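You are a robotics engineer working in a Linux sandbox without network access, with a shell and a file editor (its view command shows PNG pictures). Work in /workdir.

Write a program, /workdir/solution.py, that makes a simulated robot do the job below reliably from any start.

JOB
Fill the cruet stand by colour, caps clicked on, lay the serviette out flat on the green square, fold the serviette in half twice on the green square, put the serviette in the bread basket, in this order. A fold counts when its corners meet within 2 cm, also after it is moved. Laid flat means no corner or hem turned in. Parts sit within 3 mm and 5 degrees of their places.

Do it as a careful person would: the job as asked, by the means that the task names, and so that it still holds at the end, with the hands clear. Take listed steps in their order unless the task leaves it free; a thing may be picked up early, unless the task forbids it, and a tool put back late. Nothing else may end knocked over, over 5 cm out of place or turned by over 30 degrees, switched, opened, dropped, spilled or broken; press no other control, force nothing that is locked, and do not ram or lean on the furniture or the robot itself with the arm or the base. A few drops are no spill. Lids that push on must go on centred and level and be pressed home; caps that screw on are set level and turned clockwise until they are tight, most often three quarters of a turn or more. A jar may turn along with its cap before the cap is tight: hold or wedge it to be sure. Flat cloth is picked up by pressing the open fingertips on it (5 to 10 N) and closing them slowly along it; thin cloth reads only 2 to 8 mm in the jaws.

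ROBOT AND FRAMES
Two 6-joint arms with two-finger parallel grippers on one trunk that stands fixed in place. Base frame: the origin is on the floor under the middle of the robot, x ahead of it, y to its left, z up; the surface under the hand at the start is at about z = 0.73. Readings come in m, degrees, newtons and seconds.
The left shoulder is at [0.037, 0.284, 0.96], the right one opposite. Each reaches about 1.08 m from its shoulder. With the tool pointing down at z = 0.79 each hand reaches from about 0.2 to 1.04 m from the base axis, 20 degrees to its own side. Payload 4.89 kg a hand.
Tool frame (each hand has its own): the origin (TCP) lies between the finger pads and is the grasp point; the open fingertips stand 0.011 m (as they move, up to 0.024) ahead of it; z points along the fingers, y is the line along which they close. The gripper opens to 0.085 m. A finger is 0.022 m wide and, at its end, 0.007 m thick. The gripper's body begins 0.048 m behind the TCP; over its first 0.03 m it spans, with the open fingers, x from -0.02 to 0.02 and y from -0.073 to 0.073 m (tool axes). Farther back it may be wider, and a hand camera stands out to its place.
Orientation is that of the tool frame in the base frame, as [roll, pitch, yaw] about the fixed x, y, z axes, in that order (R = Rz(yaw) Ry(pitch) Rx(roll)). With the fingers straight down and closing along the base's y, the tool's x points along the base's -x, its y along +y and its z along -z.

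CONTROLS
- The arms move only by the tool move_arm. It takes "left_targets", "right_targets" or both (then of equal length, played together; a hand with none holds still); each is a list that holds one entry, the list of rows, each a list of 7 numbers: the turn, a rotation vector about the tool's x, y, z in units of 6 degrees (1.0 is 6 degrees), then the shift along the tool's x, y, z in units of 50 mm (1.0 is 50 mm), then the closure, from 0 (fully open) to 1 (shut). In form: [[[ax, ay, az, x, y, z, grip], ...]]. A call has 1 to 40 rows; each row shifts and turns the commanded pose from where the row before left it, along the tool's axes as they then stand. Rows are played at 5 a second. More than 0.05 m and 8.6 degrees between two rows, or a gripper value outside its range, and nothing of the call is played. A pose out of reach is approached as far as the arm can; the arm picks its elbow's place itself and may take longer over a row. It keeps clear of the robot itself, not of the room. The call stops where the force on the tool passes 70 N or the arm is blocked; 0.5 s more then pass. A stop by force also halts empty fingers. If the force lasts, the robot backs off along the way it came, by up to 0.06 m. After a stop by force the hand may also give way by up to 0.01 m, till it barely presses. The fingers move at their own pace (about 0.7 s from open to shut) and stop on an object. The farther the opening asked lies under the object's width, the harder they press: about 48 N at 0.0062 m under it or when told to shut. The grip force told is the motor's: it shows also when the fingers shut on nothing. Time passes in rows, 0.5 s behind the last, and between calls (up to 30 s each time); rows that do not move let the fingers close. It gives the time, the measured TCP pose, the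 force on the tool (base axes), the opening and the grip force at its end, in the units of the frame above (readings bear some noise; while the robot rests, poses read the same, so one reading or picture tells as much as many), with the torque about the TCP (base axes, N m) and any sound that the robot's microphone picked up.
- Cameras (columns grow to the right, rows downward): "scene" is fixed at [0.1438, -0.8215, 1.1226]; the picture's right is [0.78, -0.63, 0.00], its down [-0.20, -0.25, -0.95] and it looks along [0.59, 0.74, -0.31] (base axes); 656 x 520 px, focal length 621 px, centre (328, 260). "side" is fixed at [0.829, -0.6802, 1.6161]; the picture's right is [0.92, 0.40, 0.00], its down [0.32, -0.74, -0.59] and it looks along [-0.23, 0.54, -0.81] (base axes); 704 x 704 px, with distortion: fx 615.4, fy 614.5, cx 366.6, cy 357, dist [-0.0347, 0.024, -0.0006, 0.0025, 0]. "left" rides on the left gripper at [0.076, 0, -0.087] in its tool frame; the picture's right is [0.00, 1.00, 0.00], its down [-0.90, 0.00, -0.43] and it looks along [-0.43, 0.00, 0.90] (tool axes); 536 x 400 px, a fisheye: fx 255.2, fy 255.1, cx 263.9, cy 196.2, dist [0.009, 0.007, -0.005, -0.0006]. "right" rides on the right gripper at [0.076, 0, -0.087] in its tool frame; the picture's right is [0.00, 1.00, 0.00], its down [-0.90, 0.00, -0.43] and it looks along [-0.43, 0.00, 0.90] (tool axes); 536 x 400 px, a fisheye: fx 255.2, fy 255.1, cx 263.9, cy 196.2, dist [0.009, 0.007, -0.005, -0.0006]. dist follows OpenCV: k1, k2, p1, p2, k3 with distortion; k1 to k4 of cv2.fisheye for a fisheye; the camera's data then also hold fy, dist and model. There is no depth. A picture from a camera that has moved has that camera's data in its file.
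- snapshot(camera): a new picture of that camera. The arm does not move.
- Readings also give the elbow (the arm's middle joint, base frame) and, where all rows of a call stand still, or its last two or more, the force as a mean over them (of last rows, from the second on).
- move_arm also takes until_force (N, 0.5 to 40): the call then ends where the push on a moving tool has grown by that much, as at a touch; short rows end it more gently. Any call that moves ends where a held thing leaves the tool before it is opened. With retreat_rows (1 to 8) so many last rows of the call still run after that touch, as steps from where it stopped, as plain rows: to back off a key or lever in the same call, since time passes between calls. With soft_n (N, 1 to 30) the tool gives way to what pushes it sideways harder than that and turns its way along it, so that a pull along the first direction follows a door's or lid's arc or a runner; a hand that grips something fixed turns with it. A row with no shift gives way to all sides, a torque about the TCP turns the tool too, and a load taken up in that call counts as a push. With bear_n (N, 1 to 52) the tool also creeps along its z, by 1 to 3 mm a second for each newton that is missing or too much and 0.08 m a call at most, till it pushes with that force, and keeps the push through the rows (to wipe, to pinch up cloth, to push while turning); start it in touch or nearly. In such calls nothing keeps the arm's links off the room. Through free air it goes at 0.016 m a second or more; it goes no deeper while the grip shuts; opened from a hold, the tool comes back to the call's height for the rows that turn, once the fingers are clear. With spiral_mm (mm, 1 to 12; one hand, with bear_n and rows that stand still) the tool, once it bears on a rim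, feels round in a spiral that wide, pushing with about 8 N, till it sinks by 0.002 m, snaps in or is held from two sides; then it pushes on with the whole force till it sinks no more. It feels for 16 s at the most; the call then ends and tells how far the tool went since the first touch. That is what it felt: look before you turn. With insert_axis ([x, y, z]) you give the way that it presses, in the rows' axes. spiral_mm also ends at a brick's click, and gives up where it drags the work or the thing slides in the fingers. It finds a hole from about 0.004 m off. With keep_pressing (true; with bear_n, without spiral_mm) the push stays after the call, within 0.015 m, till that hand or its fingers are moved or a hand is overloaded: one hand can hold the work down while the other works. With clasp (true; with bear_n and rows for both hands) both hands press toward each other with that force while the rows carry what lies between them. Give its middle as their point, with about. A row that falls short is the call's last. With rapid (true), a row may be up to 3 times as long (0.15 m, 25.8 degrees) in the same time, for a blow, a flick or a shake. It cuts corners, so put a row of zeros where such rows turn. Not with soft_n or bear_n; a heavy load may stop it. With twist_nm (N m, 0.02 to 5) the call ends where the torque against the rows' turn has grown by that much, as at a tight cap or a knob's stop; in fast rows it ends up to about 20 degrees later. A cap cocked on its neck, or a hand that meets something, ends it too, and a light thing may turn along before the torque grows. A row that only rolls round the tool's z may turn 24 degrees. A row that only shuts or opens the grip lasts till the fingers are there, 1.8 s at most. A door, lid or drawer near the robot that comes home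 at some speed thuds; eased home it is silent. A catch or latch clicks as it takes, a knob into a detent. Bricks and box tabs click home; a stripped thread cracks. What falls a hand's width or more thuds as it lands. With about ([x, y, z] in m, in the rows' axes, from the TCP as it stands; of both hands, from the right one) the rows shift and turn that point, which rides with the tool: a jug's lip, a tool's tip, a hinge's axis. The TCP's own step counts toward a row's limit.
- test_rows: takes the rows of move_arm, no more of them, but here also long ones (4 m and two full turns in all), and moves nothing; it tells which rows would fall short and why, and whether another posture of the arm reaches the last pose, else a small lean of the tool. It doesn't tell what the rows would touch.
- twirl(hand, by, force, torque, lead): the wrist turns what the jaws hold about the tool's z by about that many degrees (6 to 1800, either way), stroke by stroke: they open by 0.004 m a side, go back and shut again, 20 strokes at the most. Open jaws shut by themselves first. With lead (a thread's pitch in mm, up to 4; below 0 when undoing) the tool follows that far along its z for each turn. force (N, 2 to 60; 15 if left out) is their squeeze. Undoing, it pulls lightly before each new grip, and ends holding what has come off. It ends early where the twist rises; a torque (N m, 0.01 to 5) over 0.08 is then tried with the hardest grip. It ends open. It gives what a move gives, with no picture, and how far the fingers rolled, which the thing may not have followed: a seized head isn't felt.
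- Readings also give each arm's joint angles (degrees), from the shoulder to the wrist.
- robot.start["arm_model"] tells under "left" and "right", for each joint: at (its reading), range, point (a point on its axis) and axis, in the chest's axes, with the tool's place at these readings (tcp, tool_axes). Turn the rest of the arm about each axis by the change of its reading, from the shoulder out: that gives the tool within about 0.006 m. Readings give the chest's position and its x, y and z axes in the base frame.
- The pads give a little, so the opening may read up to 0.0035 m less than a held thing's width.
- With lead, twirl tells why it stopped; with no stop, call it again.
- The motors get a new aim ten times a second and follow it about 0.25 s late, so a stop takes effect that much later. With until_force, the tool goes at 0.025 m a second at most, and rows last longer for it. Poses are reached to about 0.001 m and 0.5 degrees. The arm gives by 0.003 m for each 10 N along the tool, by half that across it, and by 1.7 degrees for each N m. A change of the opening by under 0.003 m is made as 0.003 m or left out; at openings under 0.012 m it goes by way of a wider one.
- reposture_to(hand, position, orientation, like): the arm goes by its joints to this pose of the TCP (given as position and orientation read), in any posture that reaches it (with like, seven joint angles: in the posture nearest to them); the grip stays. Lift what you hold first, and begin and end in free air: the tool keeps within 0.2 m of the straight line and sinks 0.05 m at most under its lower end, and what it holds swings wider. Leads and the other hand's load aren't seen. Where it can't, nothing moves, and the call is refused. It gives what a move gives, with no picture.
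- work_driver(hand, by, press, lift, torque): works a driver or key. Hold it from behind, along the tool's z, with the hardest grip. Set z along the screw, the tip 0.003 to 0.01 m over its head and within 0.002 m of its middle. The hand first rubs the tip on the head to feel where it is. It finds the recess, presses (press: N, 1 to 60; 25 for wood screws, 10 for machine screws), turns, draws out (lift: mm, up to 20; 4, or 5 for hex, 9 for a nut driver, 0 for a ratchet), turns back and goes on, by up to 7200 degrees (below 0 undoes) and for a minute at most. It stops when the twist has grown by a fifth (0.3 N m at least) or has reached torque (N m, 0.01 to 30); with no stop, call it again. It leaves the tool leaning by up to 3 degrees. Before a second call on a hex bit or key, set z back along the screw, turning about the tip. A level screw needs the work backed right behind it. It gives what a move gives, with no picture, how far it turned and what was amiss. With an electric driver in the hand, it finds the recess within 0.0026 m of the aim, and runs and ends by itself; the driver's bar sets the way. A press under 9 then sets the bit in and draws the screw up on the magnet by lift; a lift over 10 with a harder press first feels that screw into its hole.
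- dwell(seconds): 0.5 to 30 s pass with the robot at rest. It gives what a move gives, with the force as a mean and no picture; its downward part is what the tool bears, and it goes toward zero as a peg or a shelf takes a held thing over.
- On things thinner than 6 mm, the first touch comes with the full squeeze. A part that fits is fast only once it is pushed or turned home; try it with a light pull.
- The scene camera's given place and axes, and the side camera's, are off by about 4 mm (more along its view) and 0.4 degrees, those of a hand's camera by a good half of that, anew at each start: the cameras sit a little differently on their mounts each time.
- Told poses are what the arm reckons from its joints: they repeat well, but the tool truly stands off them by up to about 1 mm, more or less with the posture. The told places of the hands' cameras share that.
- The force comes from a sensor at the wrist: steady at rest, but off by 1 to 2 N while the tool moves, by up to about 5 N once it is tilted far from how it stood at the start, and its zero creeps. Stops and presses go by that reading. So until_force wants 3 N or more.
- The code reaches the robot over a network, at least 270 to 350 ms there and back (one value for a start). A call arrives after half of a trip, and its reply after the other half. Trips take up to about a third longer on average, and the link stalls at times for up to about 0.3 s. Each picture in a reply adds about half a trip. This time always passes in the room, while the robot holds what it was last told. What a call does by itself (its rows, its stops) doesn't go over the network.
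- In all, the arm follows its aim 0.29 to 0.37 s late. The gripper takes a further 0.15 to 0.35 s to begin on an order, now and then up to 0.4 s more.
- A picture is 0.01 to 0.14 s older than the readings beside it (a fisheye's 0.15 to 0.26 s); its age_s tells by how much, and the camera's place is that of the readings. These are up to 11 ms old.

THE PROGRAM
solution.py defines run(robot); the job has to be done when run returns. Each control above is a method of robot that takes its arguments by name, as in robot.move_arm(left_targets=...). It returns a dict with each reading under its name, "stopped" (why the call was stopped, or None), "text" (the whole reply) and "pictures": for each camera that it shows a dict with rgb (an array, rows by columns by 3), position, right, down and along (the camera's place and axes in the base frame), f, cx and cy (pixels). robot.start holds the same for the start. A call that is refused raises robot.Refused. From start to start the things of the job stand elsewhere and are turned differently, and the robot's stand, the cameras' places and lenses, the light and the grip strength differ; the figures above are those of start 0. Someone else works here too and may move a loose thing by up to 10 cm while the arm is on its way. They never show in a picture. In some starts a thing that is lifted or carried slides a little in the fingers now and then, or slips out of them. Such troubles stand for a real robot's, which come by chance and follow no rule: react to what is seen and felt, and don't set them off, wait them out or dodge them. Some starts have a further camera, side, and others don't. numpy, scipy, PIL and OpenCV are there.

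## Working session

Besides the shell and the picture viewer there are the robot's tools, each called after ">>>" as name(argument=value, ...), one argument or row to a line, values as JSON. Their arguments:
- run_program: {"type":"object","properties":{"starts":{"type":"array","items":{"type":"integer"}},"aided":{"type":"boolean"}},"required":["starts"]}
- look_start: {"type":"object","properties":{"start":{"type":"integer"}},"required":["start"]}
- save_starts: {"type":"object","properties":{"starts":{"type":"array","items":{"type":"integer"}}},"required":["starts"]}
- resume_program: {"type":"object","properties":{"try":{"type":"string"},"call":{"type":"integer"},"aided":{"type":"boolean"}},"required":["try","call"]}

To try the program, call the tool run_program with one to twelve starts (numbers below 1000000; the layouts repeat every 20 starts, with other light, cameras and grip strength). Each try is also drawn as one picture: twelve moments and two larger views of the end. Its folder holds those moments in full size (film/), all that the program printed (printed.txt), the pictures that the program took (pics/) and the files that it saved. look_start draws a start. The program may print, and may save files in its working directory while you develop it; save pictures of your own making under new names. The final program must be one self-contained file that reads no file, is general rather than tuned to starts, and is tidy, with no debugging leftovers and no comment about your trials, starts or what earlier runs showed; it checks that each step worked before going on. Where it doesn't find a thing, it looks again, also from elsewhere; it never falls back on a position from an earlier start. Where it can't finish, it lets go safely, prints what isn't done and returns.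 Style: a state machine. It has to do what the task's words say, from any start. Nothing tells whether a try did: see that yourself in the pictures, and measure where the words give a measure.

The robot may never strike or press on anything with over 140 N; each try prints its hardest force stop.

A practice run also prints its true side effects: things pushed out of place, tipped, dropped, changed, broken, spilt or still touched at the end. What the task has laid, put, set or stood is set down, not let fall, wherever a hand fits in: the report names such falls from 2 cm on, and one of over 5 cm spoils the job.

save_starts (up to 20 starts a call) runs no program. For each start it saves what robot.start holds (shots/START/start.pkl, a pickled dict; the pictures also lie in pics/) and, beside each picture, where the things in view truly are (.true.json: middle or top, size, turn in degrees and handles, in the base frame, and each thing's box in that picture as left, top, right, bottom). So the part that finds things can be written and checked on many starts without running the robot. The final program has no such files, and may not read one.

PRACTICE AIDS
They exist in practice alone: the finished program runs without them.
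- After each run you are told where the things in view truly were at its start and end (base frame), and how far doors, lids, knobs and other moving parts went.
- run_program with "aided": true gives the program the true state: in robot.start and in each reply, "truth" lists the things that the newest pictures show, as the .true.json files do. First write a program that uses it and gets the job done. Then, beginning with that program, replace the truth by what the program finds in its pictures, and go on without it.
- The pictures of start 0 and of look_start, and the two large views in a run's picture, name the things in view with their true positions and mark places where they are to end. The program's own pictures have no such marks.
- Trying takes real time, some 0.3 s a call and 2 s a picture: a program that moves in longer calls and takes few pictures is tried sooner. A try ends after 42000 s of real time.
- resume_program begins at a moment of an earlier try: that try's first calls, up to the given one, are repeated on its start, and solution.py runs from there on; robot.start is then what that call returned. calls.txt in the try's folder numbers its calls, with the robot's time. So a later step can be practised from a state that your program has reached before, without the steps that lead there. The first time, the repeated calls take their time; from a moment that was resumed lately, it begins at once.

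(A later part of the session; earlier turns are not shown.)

```bash
cd /workdir; cat dev/p5_parts.py; sed -n 50,90p dev/p4_green.py
```

```text
# ---------------------------------------------------------------- finding the cruets, their caps and their stand

KINDS = ("oil", "vinegar", "salt", "pepper")
HOLES = dict(zip(KINDS, (-0.093, -0.027, 0.036, 0.096)))    # along the stand from its middle
STAND = (0.256, 0.068)
STAND_TOP, SEAT = 0.024, 0.008      # heights of the stand's top and of its holes' floors
CAP_OVERLAP = 0.009                 # a cap that is home reaches so far down the neck
COMPASS = np.array([heading(degrees) for degrees in range(0, 360, 10)])


@dataclass(frozen=True)
class Part:
    """A round thing: its radii at heights over its foot, and the TCP's height over the foot when it is held."""
    kind: str
    name: str
    profile: tuple
    grip: float = 0.0

    @property
    def radius(self):
        return self.profile[0][0]

    @property
    def height(self):
        return self.profile[-1][1]

    def __str__(self):
        return f"{self.kind} {self.name}"

    def discs(self, foot=0.0):
        """Rows of radius and height over the table, close enough together to stand for the whole."""
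        ends = np.array(self.profile) + [0, foot]
        return np.vstack([np.linspace(a, b, 2 + int((b[1] - a[1]) / 0.008))[:-1] for a, b in zip(ends, ends[1:])] + [ends[-1]])


TALL = ((0.02, 0), (0.02, 0.068), (0.008, 0.09), (0.008, 0.1)), 0.064
SHORT = ((0.017, 0), (0.017, 0.04), (0.011, 0.045), (0.011, 0.055)), 0.046
CRUETS = {kind: Part(kind, "cruet", *shape) for kind, shape in zip(KINDS, (TALL, TALL, SHORT, SHORT))}
CAPS = {kind: Part(kind, "cap", ((radius, 0), (radius, 0.014), (radius - 0.003, 0.018)), 0.0275)
        for kind, radius in zip(KINDS, (0.013, 0.013, 0.016, 0.016))}
RINGS = {kind: np.array([[cruet.radius + 0.0065, STAND_TOP]]) for kind, cruet in CRUETS.items()}


class Sight:
    """Looks for round things in one view; their outlines are drawn where the eye sees them against the table."""

    def __init__(self, view):
        self.view = view
        tone = tones(cv2.GaussianBlur(view.rgb.astype(np.float32), (0, 0), 0.8)) - view.wood
        green, blue, light = np.moveaxis(tone, -1, 0)
        grey = ramp(green + blue, 0.2, 0.35) * ramp(blue, 0.1, 0.2) * ramp(green, 0.38, 0.28) * ramp(blue, 0.52, 0.42)
        dark = ramp(light, -0.6, -0.9) * ramp(np.abs(green - 0.08), 0.25, 0.18) * ramp(np.abs(blue - 0.15), 0.32, 0.25)
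        self.paint = {"oil": ramp(green, 0.12, 0.24) * ramp(blue, 0.2, 0.08),
                      "vinegar": ramp(green, -0.1, -0.25),
                      "salt": ramp(green, 0.22, 0.34) * ramp(blue, 0.36, 0.48),
                      "pepper": np.maximum(grey, dark)}
        self.tint = {"oil": green - 0.3 * (blue + light), "vinegar": -green - 0.1 * light,
                     "salt": 0.5 * (green + blue), "pepper": 0.4 * (green + blue) - 0.4 * light}
        self.bare = ramp(np.abs(green), 0.2, 0.12) * ramp(np.abs(blue + 0.03), 0.24, 0.16) * (1 - dark)

    def sample(self, layer, points, z=TABLE):
        pixels = self.view.showing(points, z)
        return ndimage.map_coordinates(layer, np.moveaxis(pixels[..., ::-1], -1, 0), order=1)

    def shadows(self, discs, xy):
        eye = self.view.eye
        scale = (eye[2] - TABLE) / (eye[2] - TABLE - discs[:, 1])
        return eye[:2] + scale[:, None] * (xy - eye[:2]), discs[:, 0] * scale

    def outside(self, discs, xy, points):
        centres, radii = self.shadows(discs, xy)
        return (np.linalg.norm(points[..., None, :] - centres, axis=-1) - radii).min(-1)

    def outline(self, discs, xy, between=False):
        """The points of the outline that are in view, and the way out from each."""
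        centres, radii = self.shadows(discs, xy)
        points = centres[:, None] + radii[:, None, None] * COMPASS
        keep = (self.outside(discs, xy, points) > -0.0002) & self.view.clear(self.view.showing(points), between)
        return points[keep], np.broadcast_to(COMPASS, points.shape)[keep]

    def likeness(self, kind, discs, xy):
        """From 0 to 1: whether the kind's colour lies just inside the outline and bare wood just outside it."""
        points, out = self.outline(discs, xy)
        if len(points) < 24:
            return 0.0
        inner, outer = (points + np.multiply.outer(runs, out) for runs in ((-0.002, -0.004), (0.003, 0.005)))
        ends = self.sample(self.paint[kind], inner).max(0) * (1 - self.sample(self.paint[kind], outer).min(0))
        return np.mean(ends * (0.4 + 0.6 * self.sample(self.bare, outer).max(0)))

    def painted(self, kind, spots, height):
        """From 0 to 1: how much of the kind's colour lies about each spot at this height, with wood farther round."""
        near = lambda layer, size: self.sample(cv2.blur(layer, (size, size)), spots, TABLE + height)
        seen = self.view.clear(self.view.showing(spots, TABLE + height))
        return near(self.paint[kind], 19) * (seen & (near(self.bare, 61) > 0.3))

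    def edges(self, kind, discs, xy, reach, between=False):
        """The places near the outline at which the kind's colour ends."""
        points, out = self.outline(discs, xy, between)
        steps = np.arange(-reach - 0.002, reach + 0.002, 0.0002)
        lines = points[:, None] + steps[:, None] * out[:, None]
        slope = lambda layer: ndimage.gaussian_filter1d(self.sample(layer, lines), 2.5, order=1, mode="nearest")
        fall = -slope(self.tint[kind]) * (np.abs(steps) < reach)
        contrast = sum(slope(np.float32(channel)) ** 2 for channel in np.moveaxis(self.view.rgb, -1, 0))
        weight = contrast ** 2 * (np.abs(steps - steps[fall.argmax(1), None]) < 0.0016) + 1e-9
        return (points + (weight @ steps / weight.sum(1))[:, None] * out)[fall.max(1) > 0.004]

    def fit(self, kind, discs, xy, between=False, share=0.5):
        """The exact place of a thing that stands near xy and shows that share of its outline, or None."""
        for reach in (0.007, 0.004, 0.0025):
            edges = self.edges(kind, discs, xy, reach, between)
            if len(edges) < 16:
                return None
            misfit = lambda x: np.r_[self.outside(discs, x[:2], edges) - x[2], 2 * x[2]]
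            fit = least_squares(misfit, [*xy, 0], x_scale=0.001, loss="cauchy", f_scale=reach / 8)
            xy = fit.x[:2]
        self.q = np.sum(np.abs(fit.fun) < 0.001) / len(self.outline(discs, xy, between)[0]), fit.x[2]  # DEBUG
        return xy if np.sum(np.abs(fit.fun) < 0.001) > share * len(self.outline(discs, xy, between)[0]) else None

    def lying(self, part, near):
        """The middle of the part if it lies on its side near this place, and the bearing of its top; or None."""
        plan = Plan(self.view, near, 0.09, TABLE + part.radius)
        painted = plan.tidy(self.sample(self.paint[part.kind], plan.xy, TABLE + part.radius) > 0.5, 0.01, 0.006)
        patch = plan.best_patch(painted, np.linalg.norm(plan.xy - near, axis=-1) < 0.03)
        if not patch.any():
            return None
        box = Square.around(plan.xy[patch])
        size = np.array([part.height, 2 * part.radius])
        box = min((box.facing(turn) for turn in (0, 90)), key=lambda box: np.abs(box.size - size).sum())
        ends = box.local(plan.xy[patch])[:, 0] / box.size[0]
        DEBUG("lying", part, box.centre.round(3), round(box.turn), (box.size - size).round(4), np.sum(ends > 0.35), np.sum(ends < -0.35))
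        if np.all(np.abs(box.size - size) < 0.003 + 0.1 * size):
            return box.centre, wrap(box.turn + 180 * (np.sum(ends > 0.35) > np.sum(ends < -0.35)))
        return None


def lattice(centre, half, cell):
    steps = np.arange(-half, half + cell / 2, cell)
    return centre + np.array(list(itertools.product(steps, steps)))


def stand_in(view, around):
    """The stand's rectangle, from the row of its four rings; or None."""
    sight, plan = Sight(view), Plan(view, around, 0.36, TABLE + STAND_TOP, 0.002)
    pixels = view.showing(plan.xy, TABLE + STAND_TOP)
    radius = plan.cell * np.hypot(*(np.indices((41, 41)) - 20))
    rings = {}
    for kind, ((outer, _),) in RINGS.items():
        ring, border = (np.float32(np.abs(radius - middle) < 0.002) for middle in (outer - 0.002, outer + 0.004))
        tint = cv2.remap(sight.tint[kind], pixels[..., 0], pixels[..., 1], cv2.INTER_LINEAR) * plan.seen
        rings[kind] = cv2.filter2D(tint, -1, ring / ring.sum() - border / border.sum()).clip(0, 0.25)
    best, found = 0.55, None
    for turn in np.arange(-180, 180, 1.5):
        score = sum(ndimage.shift(rings[kind], -HOLES[kind] * heading(turn) / plan.cell, order=0) for kind in KINDS)
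        if score.max() > best:
            best, found = score.max(), Square(plan.xy.reshape(-1, 2)[score.argmax()], turn, STAND)
    DEBUG("stand", round(best, 2))
    return found


def part_in(sights, part, spots):
    """The likeness and the place, near one of the spots, on which two views agree that the part stands; or None."""
    discs = part.discs()
    spots = spots[sum(sight.painted(part.kind, spots, part.height / 2) > 0.2 for sight in sights) >= 2]
    scores = np.array([sum(sorted(sight.likeness(part.kind, discs, xy) for sight in sights)[-2:]) / 2 for xy in spots])
    while len(spots) and scores.max() > 0.4:
        spot = spots[scores.argmax()]
        fits = [xy for xy in (sight.fit(part.kind, discs, spot, share=0.6) for sight in sights) if xy is not None]
        pair = min(itertools.combinations(fits, 2), key=lambda pair: gap(*pair), default=None)
        DEBUG(part, len(spots), round(scores.max(), 2), len(fits), pair and round(gap(*pair) * 1e3, 1), [round(getattr(sight, "q", [0])[0], 2) for sight in sights])
        if pair and gap(*pair) < 0.004:
            return scores.max(), np.mean(pair, 0)
        scores[np.linalg.norm(spots - spot, axis=1) < 0.02] = 0
    return None


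            tone = plan.sample(plan.green, line)
            inner, outer = tone[:8].mean(), tone[-8:].mean()
            if plan.sample(plan.seen, line).min() > 0.5 and inner > 0.34 and abs(outer) < 0.07:
                red = plan.sample(plan.rgb[..., 0], line)
                share = np.clip((red - red[-8:].mean()) / (red[:8].mean() - red[-8:].mean()), -0.2, 1.2)
                rough = int(np.clip(np.sum(tone > (inner + outer) / 2), 10, len(steps) - 10))
                found.append(line[0] + out * 0.0005 * (rough - 10.5 + share[rough - 10:rough + 10].sum()))
    return view.showing(np.reshape(found, (-1, 2)))


def wood_before(view, square):
    """How far the table reaches on from the square's middle towards the robot."""
    plan = Plan(view, square.centre, 0.4, TABLE, 0.002)
    runs = square.size[0] / 2 + np.arange(0.012, 0.2, 0.001)
    lines = np.array([[square.point(-run, aside) for run in runs] for aside in np.linspace(-0.1, 0.1, 21)])
    tone = np.stack([plan.sample(layer, lines) for layer in (plan.green, plan.blue, 0.5 * plan.light)], -1)
    unlike = np.median(np.linalg.norm(tone - tone[:, :6].mean(1, keepdims=True), axis=-1), 0)
    return runs[np.argmax(unlike > 0.18)]


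def basket_in(view, around):
    """The square patch of wicker, a little yellower than the table, that is the basket; or None."""
    plan = Plan(view, around, 0.4, RIM, 0.004)
    blue, green = (cv2.GaussianBlur(tone, (0, 0), 1.2) for tone in (plan.blue, plan.green))
    wicker = np.float32(ramp(green - blue, 0.03, 0.08) * (green - blue < 0.24) * (np.abs(green) < 0.1) * plan.seen)
    offsets = plan.cell * (np.moveaxis(np.indices((81, 81)), 0, -1) - 40)
    best, found = 0.6, None
    for turn in np.arange(-45, 45, 1.5):
        outside = Square((0, 0), turn, (BASKET, BASKET)).outside(offsets)
        inner, border = np.float32(outside < -0.004), np.float32((outside > 0) & (outside < 0.02))
        score = cv2.filter2D(wicker, -1, inner / inner.sum() - border / border.sum(), borderType=cv2.BORDER_CONSTANT)
        if score.max() > best:
            best, found = score.max(), Square(plan.xy.reshape(-1, 2)[score.argmax()], turn, (BASKET, BASKET))
    return found
```

```bash
cd /workdir; cat dev/p6_cruets.py
```

```text
# ---------------------------------------------------------------- filling the stand

PARTS = [*CRUETS.values(), *CAPS.values()]      # in the order in which they go in
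LOOKOUTS = ((-0.11, 0.0), (-0.11, 0.14), (-0.11, 0.28), (-0.09, -0.1), (-0.09, 0.42), (0.1, 0.32), (0.1, 0.18))
HEAP = 0.04                 # the crumpled serviette stands no higher
FLAT_GRIP = 0.0275          # the TCP's height for a part that lies on its side


def hand_boxes(opening):
    """The hand seen from above: each box's middle towards the camera, its half sizes and its underside over the TCP."""
    return [(0, 0.011, opening / 2 + 0.01, -0.024), (0, 0.015, opening / 2 + 0.025, 0.012), (0, 0.02, 0.073, 0.045),
            (0, 0.04, 0.073, 0.075), (0.06, 0.035, 0.018, 0.066)]


def seat_of(part):
    """The height of the part's foot when it is home."""
    return SEAT if part.name == "cruet" else SEAT + CRUETS[part.kind].height - CAP_OVERLAP


class Cruets:
    """Puts the cruets into their stand and the caps on them, with the right hand."""

    def __init__(self, bench):
        self.bench, self.arms, self.eyes = bench, bench.arms, bench.eyes
        self.stand = None
        self.loose = {}         # the places of the parts that stand on the table
        self.home = {}          # and of those that are in the stand
        self.heap = np.zeros((0, 2))
        self.sights, self.spots = [], None              # the last views of the table, and where nothing was found on it
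        self.tried = {part: [] for part in PARTS}       # the yaws at which each part was taken

    def move(self, poses, step=0.045, **options):
        return self.arms.move({"right": poses}, step, **options)

    def hole(self, kind):
        return self.stand.point(HOLES[kind], 0)

    def stack(self, kind):
        """The discs of a ring and of what stands in it."""
        discs = np.vstack([RINGS[kind]] + [part.discs(seat_of(part)) for part in self.home if part.kind == kind])
        return discs[discs[:, 1] >= STAND_TOP]

    def find_stand(self):
        places = [self.bench.green.point(*place) for place in ((-0.05, -0.62), (0.15, -0.6), (0, -0.3), (0, -0.85))]
        for xy in places if self.stand is None else [self.stand.centre] + places:
            first = self.eyes.look("right", xy, 0.36)
            stand = stand_in(first, xy)
            if stand and self.measure_stand(first, stand):
                return
        raise Stuck("the cruet stand is not to be seen")

    def measure_stand(self, first, stand):
        sightings = []
        for view in [first] + [self.eyes.look("right", stand.centre, 0.26, yaw) for yaw in (90, 0, -90)]:
            sight = Sight(view)
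            for kind, ring in RINGS.items():
                xy = sight.fit(kind, ring, stand.point(HOLES[kind], 0))
                if xy is not None:
                    sightings.append((view, view.showing(sight.edges(kind, ring, xy, 0.002)), kind))
        DEBUG("sightings", len(sightings))
        if len({kind for _, _, kind in sightings}) < 2:
            return False
        shape = lambda x: Square(x[:2], wrap(np.degrees(x[2])), STAND)
        misfit = lambda x, view, pixels, kind: np.linalg.norm(
            view.points(pixels, TABLE + STAND_TOP) - shape(x).point(HOLES[kind], 0), axis=1) - RINGS[kind][0, 0] - x[3]
        self.stand = shape(self.eyes.calibrate("right", sightings, misfit, [*stand.centre, np.radians(stand.turn), 0]))
        self.home = {part: self.hole(part.kind) for part in self.home}
        return True

    def take_stock(self):
        """Finds the parts that stand on the table, from more and more places while one is missing."""
        bench, self.sights = self.bench, []
        for lookout in LOOKOUTS:
            xy = self.stand.centre + np.array(lookout) @ bench.green.axes
            self.sights.append(Sight(self.eyes.look("right", xy, 0.33)))
            if len(self.sights) == 3:
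                plan = Plan(self.sights[-1].view, xy, 0.3, cell=0.002)
                cloth = Cloth(plan, bench.on_table(plan.xy, 0.006))
                self.heap = cloth.outline[::8] if cloth.found else self.heap
            if len(self.sights) >= 3 and self.count_parts():
                break

    def count_parts(self):
        spots = lattice(self.stand.centre + [0, 0.1], 0.4, 0.004)
        self.loose, self.spots = {}, spots[self.bench.on_table(spots, 0) & (self.stand.outside(spots) > 0.008)]
        finds = {part: part_in(self.sights, part, self.spots) for part in self.missing()}
        while any(finds.values()):
            part = max(filter(finds.get, finds), key=lambda found: finds[found][0])
            xy = self.loose[part] = finds.pop(part)[1]
            self.spots = self.spots[np.linalg.norm(self.spots - xy, axis=1) > part.radius + 0.008]
            for rival, find in finds.items():
                if find and gap(find[1], xy) < part.radius + 0.008:
                    finds[rival] = part_in(self.sights, rival, self.spots)
        return len(self.loose) == len(self.missing())

    def missing(self):
        return [part for part in PARTS if part not in self.home]

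    def posts(self, but):
        """Everything that stands about, as rows of x, y, radius and height."""
        things = [(self.stand.point(run, 0), [(0.036, STAND_TOP)]) for run in np.linspace(-0.105, 0.105, 9)]
        things += [(xy, [(0.004, HEAP)]) for xy in self.heap]
        things += [(self.bench.basket.point(*place), [(0.01, RIM - TABLE)]) for place in lattice(0, BASKET / 2 - 0.01, 0.018)]
        things += [(xy, part.discs()) for part, xy in self.loose.items() if part != but]
        things += [(xy, part.discs(seat_of(part))) for part, xy in self.home.items() if part != but]
        return np.array([(*xy, *disc) for xy, discs in things for disc in discs])

    @staticmethod
    def lowest(posts, xy, yaw, boxes, margin):
        """The height of the TCP over the table at which these boxes touch what comes within the margin of them."""
        local = (posts[:, :2] - xy) @ np.array([-heading(yaw), heading(yaw + 90)]).T
        apart = lambda middle, *half: np.linalg.norm((np.abs(local - [middle, 0]) - half).clip(0), axis=1) - posts[:, 2]
        return max(posts[apart(*box) < margin, 3].max(initial=0) - under for *box, under in boxes)

    def grip_for(self, part):
        """The grip that keeps the hand clear of the part's neighbours and needs little turning."""
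        posts, xy, opening = self.posts(part), self.loose[part], 2 * part.radius + 0.016

        def merit(yaw):
            room = sum(self.lowest(posts, xy, yaw, hand_boxes(opening), margin) < part.grip - 0.003
                       for margin in np.arange(-0.006, 0.016, 0.002))
            return room - abs(yaw - self.stand.turn) / 100 - sum(abs(wrap(yaw - old, 180)) < 25 for old in self.tried[part])

        return Pose(at(xy, TABLE + part.grip), max(range(-120, 121, 10), key=merit), opening=opening)

    def holds(self, part):
        return self.arms.aim["right"].opening < 0.001 and abs(self.arms.width("right") - 2 * part.radius) < 0.004

    def pick(self, part):
        """Looks at the part from right above it, then takes it; false if it isn't in the fingers."""
        arms, grip = self.arms, self.grip_for(part)
        self.tried[part].append(grip.yaw)
        ready = grip.raised(part.height - part.grip + 0.035)
        self.move(arms.over("right", ready) + [ready])
        xy = Sight(self.eyes.take("right")).fit(part.kind, part.discs(), grip.p[:2], between=True)
        DEBUG("pre", part, grip.yaw, xy if xy is None else np.round((xy - grip.p[:2]) * 1e3, 1))
        if xy is None or gap(xy, grip.p) > 0.005:
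            return False
        self.loose[part] = xy
        grip = grip.to(xy, grip.p[2])
        if not self.move([ready.to(xy, ready.p[2] - 0.005), grip], 0.01, until_force=8):
            self.move(grip.opened(0))
        if not self.holds(part):
            self.let_go(part)
        return self.holds(part)

    def let_go(self, part):
        self.arms.aim["right"] = self.arms.measured("right")
        self.move(self.arms.aim["right"].opened(2 * part.radius + 0.016))
        self.arms.rise(["right"], max(part.height - part.grip, 0) + 0.035)

    def route(self, part, goal, yaw, foot):
        """The lowest way for the part between the other things to a place, where its foot is at least so high."""
        posts, start = self.posts(part), self.arms.aim["right"]
        boxes = hand_boxes(2 * part.radius) + [(0, 0.9 * part.radius, 0.9 * part.radius, -part.grip)]

        def bent(bend):
            count = 2 + int(max((gap(start.p, goal) + np.linalg.norm(bend)) / 0.02, abs(yaw - start.yaw) / 8))
            shares = np.linspace(0, 1, count)
            spots = start.p[:2] + np.outer(shares, goal - start.p[:2]) + np.outer(4 * shares * (1 - shares), bend)
            yaws = start.yaw + shares * (yaw - start.yaw)
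            needed = [self.lowest(posts, xy, turn, boxes, 0.012) + 0.012 for xy, turn in zip(spots, yaws)]
            heights = ndimage.maximum_filter1d(needed[:-1] + [max(needed[-1], foot + part.grip)], 3)
            cost = np.sum(heights - part.grip + 0.01) + np.sum(~self.bench.on_table(spots, 0.03)) * 0.1
            return cost, [Pose(at(xy, TABLE + z), turn, opening=0) for xy, z, turn in zip(spots, heights, yaws)]

        bends = [np.zeros(2)] + [size * heading(way) for size in (0.03, 0.06) for way in (90, 135, 180, 0, 45)]
        return min(map(bent, bends), key=lambda option: option[0])[1]

    def carry(self, part, poses):
        DEBUG("carry", [round((pose.p[2] - TABLE - part.grip) * 1e3) for pose in poses])
        if self.move(poses + poses[-1:], 0.03) or not self.holds(part):
            raise Slipped

    def sits_well(self, part):
        """Whether the part still hangs in the fingers as it was taken."""
        tcp = self.arms.measured("right").p
        xy = Sight(self.eyes.take("right")).fit(part.kind, part.discs(tcp[2] - TABLE - part.grip), tcp[:2], True, 0.38)
        DEBUG("sits", xy if xy is None else np.round((xy - tcp[:2]) * 1e3, 1))
        return xy is not None and gap(xy, tcp) < 0.004

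    def lower(self, part, xy, foot):
        """Lowers the part till it touches; returns how far above the expected height that is."""
        aim = self.arms.aim["right"]
        above = aim.to(xy, TABLE + part.grip + foot)
        if not self.move([aim.to(xy, aim.p[2]), above.raised(min(0.03, aim.p[2] - above.p[2]))], 0.02):
            self.move(above.raised(-0.004), 0.003, until_force=5)
        return self.short_of(part, foot)

    def short_of(self, part, foot):
        if not self.holds(part):
            raise Slipped
        return self.arms.measured("right").p[2] - TABLE - part.grip - foot

    def place(self, part):
        """Carries the part to beside its place, looks down on that and sets it in; false if it won't go down."""
        arms, seat, goal = self.arms, seat_of(part), self.hole(part.kind)
        rim = STAND_TOP if part.name == "cruet" else seat + CAP_OVERLAP
        way = self.route(part, goal + 0.055 * self.stand.axes[0], self.stand.turn, rim + 0.012)
        gate = max(1, np.argmax([self.stand.outside(pose.p[:2]) < part.radius + 0.015 for pose in way]))
        self.carry(part, way[:gate])
        if len(self.tried[part]) < 4 and not self.sits_well(part):
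            raise Slipped
        self.carry(part, way[gate:])
        seen = Sight(self.eyes.take("right")).fit(part.kind, self.stack(part.kind), goal)
        DEBUG("hover", part, seen if seen is None else np.round((seen - goal) * 1e3, 1))
        if seen is None or gap(seen, goal) > 0.008:
            raise Slipped
        self.stand.centre += (seen - goal) / 2
        short = self.lower(part, seen, seat)
        if short > 0.006:
            self.move(arms.aim["right"], rows=3, bear_n=10, spiral_mm=4)
        DEBUG("short", round(short * 1e3, 1), round(self.short_of(part, seat) * 1e3, 1))
        if self.short_of(part, seat) > 0.0135:
            raise Slipped
        if part.name == "cap":
            if self.short_of(part, seat) > 0.006:
                return False
            self.move(arms.aim["right"], rows=8, bear_n=30)
            DEBUG(arms.heard(), round(self.short_of(part, seat) * 1e3, 1))
        self.let_go(part)
        self.home[part] = seen
        return True

    def press_home(self, cap):
        """Presses the cap's top with the shut fingertips; returns how far that then stands above its height."""
        arms = self.arms
        top = Pose(np.zeros(3), self.stand.turn, opening=0).tip_at(at(self.home[cap], TABLE + seat_of(cap) + cap.height))
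        self.move(top.raised(0.016))
        if self.move(top.raised(-0.005), 0.003, until_force=5):
            self.move(arms.aim["right"], rows=6, bear_n=50)
        proud = arms.measured("right").p[2] - top.p[2]
        DEBUG("proud", round(proud * 1e3, 1), arms.heard())
        self.move(top.raised(0.03), 0.02)
        return proud

    def take_off(self, cap):
        """Takes hold of a cap that isn't home."""
        grip = Pose(at(self.home.pop(cap), TABLE + seat_of(cap) + cap.grip + 0.003), self.stand.turn, opening=0.05)
        self.move(grip.raised(0.03))
        if not self.move(grip, 0.01, until_force=8):
            self.move(grip.opened(0))

    def put_back(self, part):
        """Stands a part that is still in the fingers where it came from."""
        if self.holds(part):
            try:
                self.carry(part, self.route(part, self.loose[part], self.tried[part][-1], 0.035))
                self.lower(part, self.loose[part], 0.0)
            except Slipped:
                pass
        self.let_go(part)

    def astray(self):
        """The parts that a look from in front of the stand doesn't show in it, and that stand on the table instead."""
        sight = Sight(self.eyes.look("right", self.stand.centre - 0.1 * self.bench.green.axes[0], 0.33))
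        doubtful = [kind for kind in KINDS if sight.fit(kind, self.stack(kind), self.hole(kind)) is None]
        DEBUG("doubtful", doubtful)
        if doubtful:
            placed, self.home = self.home, {part: xy for part, xy in self.home.items() if part.kind not in doubtful}
            self.take_stock()
            self.home = {part: xy for part, xy in placed.items() if part not in self.loose}
        return self.missing()

    def find_lying(self, part):
        """The middle of a part that fell on its side, and the bearing of its top; or None."""
        shares = np.sort([sight.painted(part.kind, self.spots, part.radius) for sight in self.sights], 0)[-2]
        for _ in range(5):
            if shares.max() < 0.2:
                break
            xy = self.spots[shares.argmax()]
            lying = Sight(self.eyes.look("right", xy, 0.26)).lying(part, xy)
            if lying:
                return Sight(self.eyes.look("right", lying[0], 0.26, 90)).lying(part, lying[0]) or lying
            shares[np.linalg.norm(self.spots - xy, axis=1) < 0.04] = 0
        return None

    def pick_lying(self, part, middle, top):
        """Takes a lying part across its body, with the camera over its foot."""
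        arms = self.arms
        xy = middle - (0.013 if part.height > 0.07 else 0) * heading(top)
        azimuth = bearing(xy - arms.base["right"][:2])
        yaw = azimuth + np.clip(wrap(top - azimuth), -155, 155)
        grip = Pose(at(xy, TABLE + FLAT_GRIP), yaw, opening=2 * part.radius + 0.02)
        self.tried[part].append(0)
        self.move(arms.over("right", grip.raised(0.04)))
        if not self.move(grip, 0.01, until_force=8):
            self.move(grip.opened(0))
        if not self.holds(part):
            self.let_go(part)
        return self.holds(part)

    def free_spot(self, part):
        """A place on the bare table with room for the hand to swing over a part."""
        green, posts = self.bench.green, self.posts(part)
        swing = [(0, 0.09, 0.06, 0.0), (0, 0.25, 0.09, 0.05)]
        spots = [green.point(along, aside) for along in np.arange(-0.15, 0.21, 0.02) for aside in np.arange(-0.5, -0.25, 0.02)]
        room = lambda xy: sum(self.lowest(posts, xy, -90, swing, margin) <= 0 for margin in np.arange(-0.04, 0.03, 0.01))
        return max(spots, key=lambda xy: room(xy) - xy[0])

    def turn_upright(self, part, quarters):
        """Sets down a part that is held lying or upside down and tips it over, a quarter turn at a time."""
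        arms, opening = self.arms, 2 * part.radius + 0.01
        pose = lambda xy, lean, height: Pose(np.zeros(3), -90, (0, lean), opening).tip_at(at(xy, TABLE + height))
        arms.aim["right"] = arms.measured("right")
        arms.rise(["right"], 0.03)
        xy, lean = self.free_spot(part), 0
        self.move(arms.over("right", pose(xy, 0, 0.04).opened(0)), 0.03)
        self.touch_down(part, pose(xy, 0, -0.002), opening)
        for height in (part.height / 2, part.radius)[-quarters:]:
            tips = xy + [0, 0.005]
            self.move([pose(tips, tilt, 0.004) for tilt in np.linspace(lean, 55, 6)], 0.02)
            self.move(arms.aim["right"].opened(0))
            local = arms.aim["right"].axes.T @ (at(xy, TABLE + height) - arms.aim["right"].p)
            lean = -35
            self.move([pose(tips, tilt, 0.012 + 0.5 * part.height).opened(0) for tilt in (55, 25, -5, lean)], 0.02)
            self.touch_down(part, pose(tips, lean, -0.002), opening)
            xy = (arms.aim["right"].p + arms.aim["right"].axes @ local)[:2]
        self.move(arms.aim["right"].shifted(-0.06 * arms.aim["right"].axes[:, 2]), 0.02)
        self.loose[part] = xy

    def touch_down(self, part, pose, opening):
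        if not self.holds(part):
            raise Slipped
        self.move(pose.opened(0), 0.003, until_force=4)
        self.move(self.arms.measured("right").opened(opening))
```

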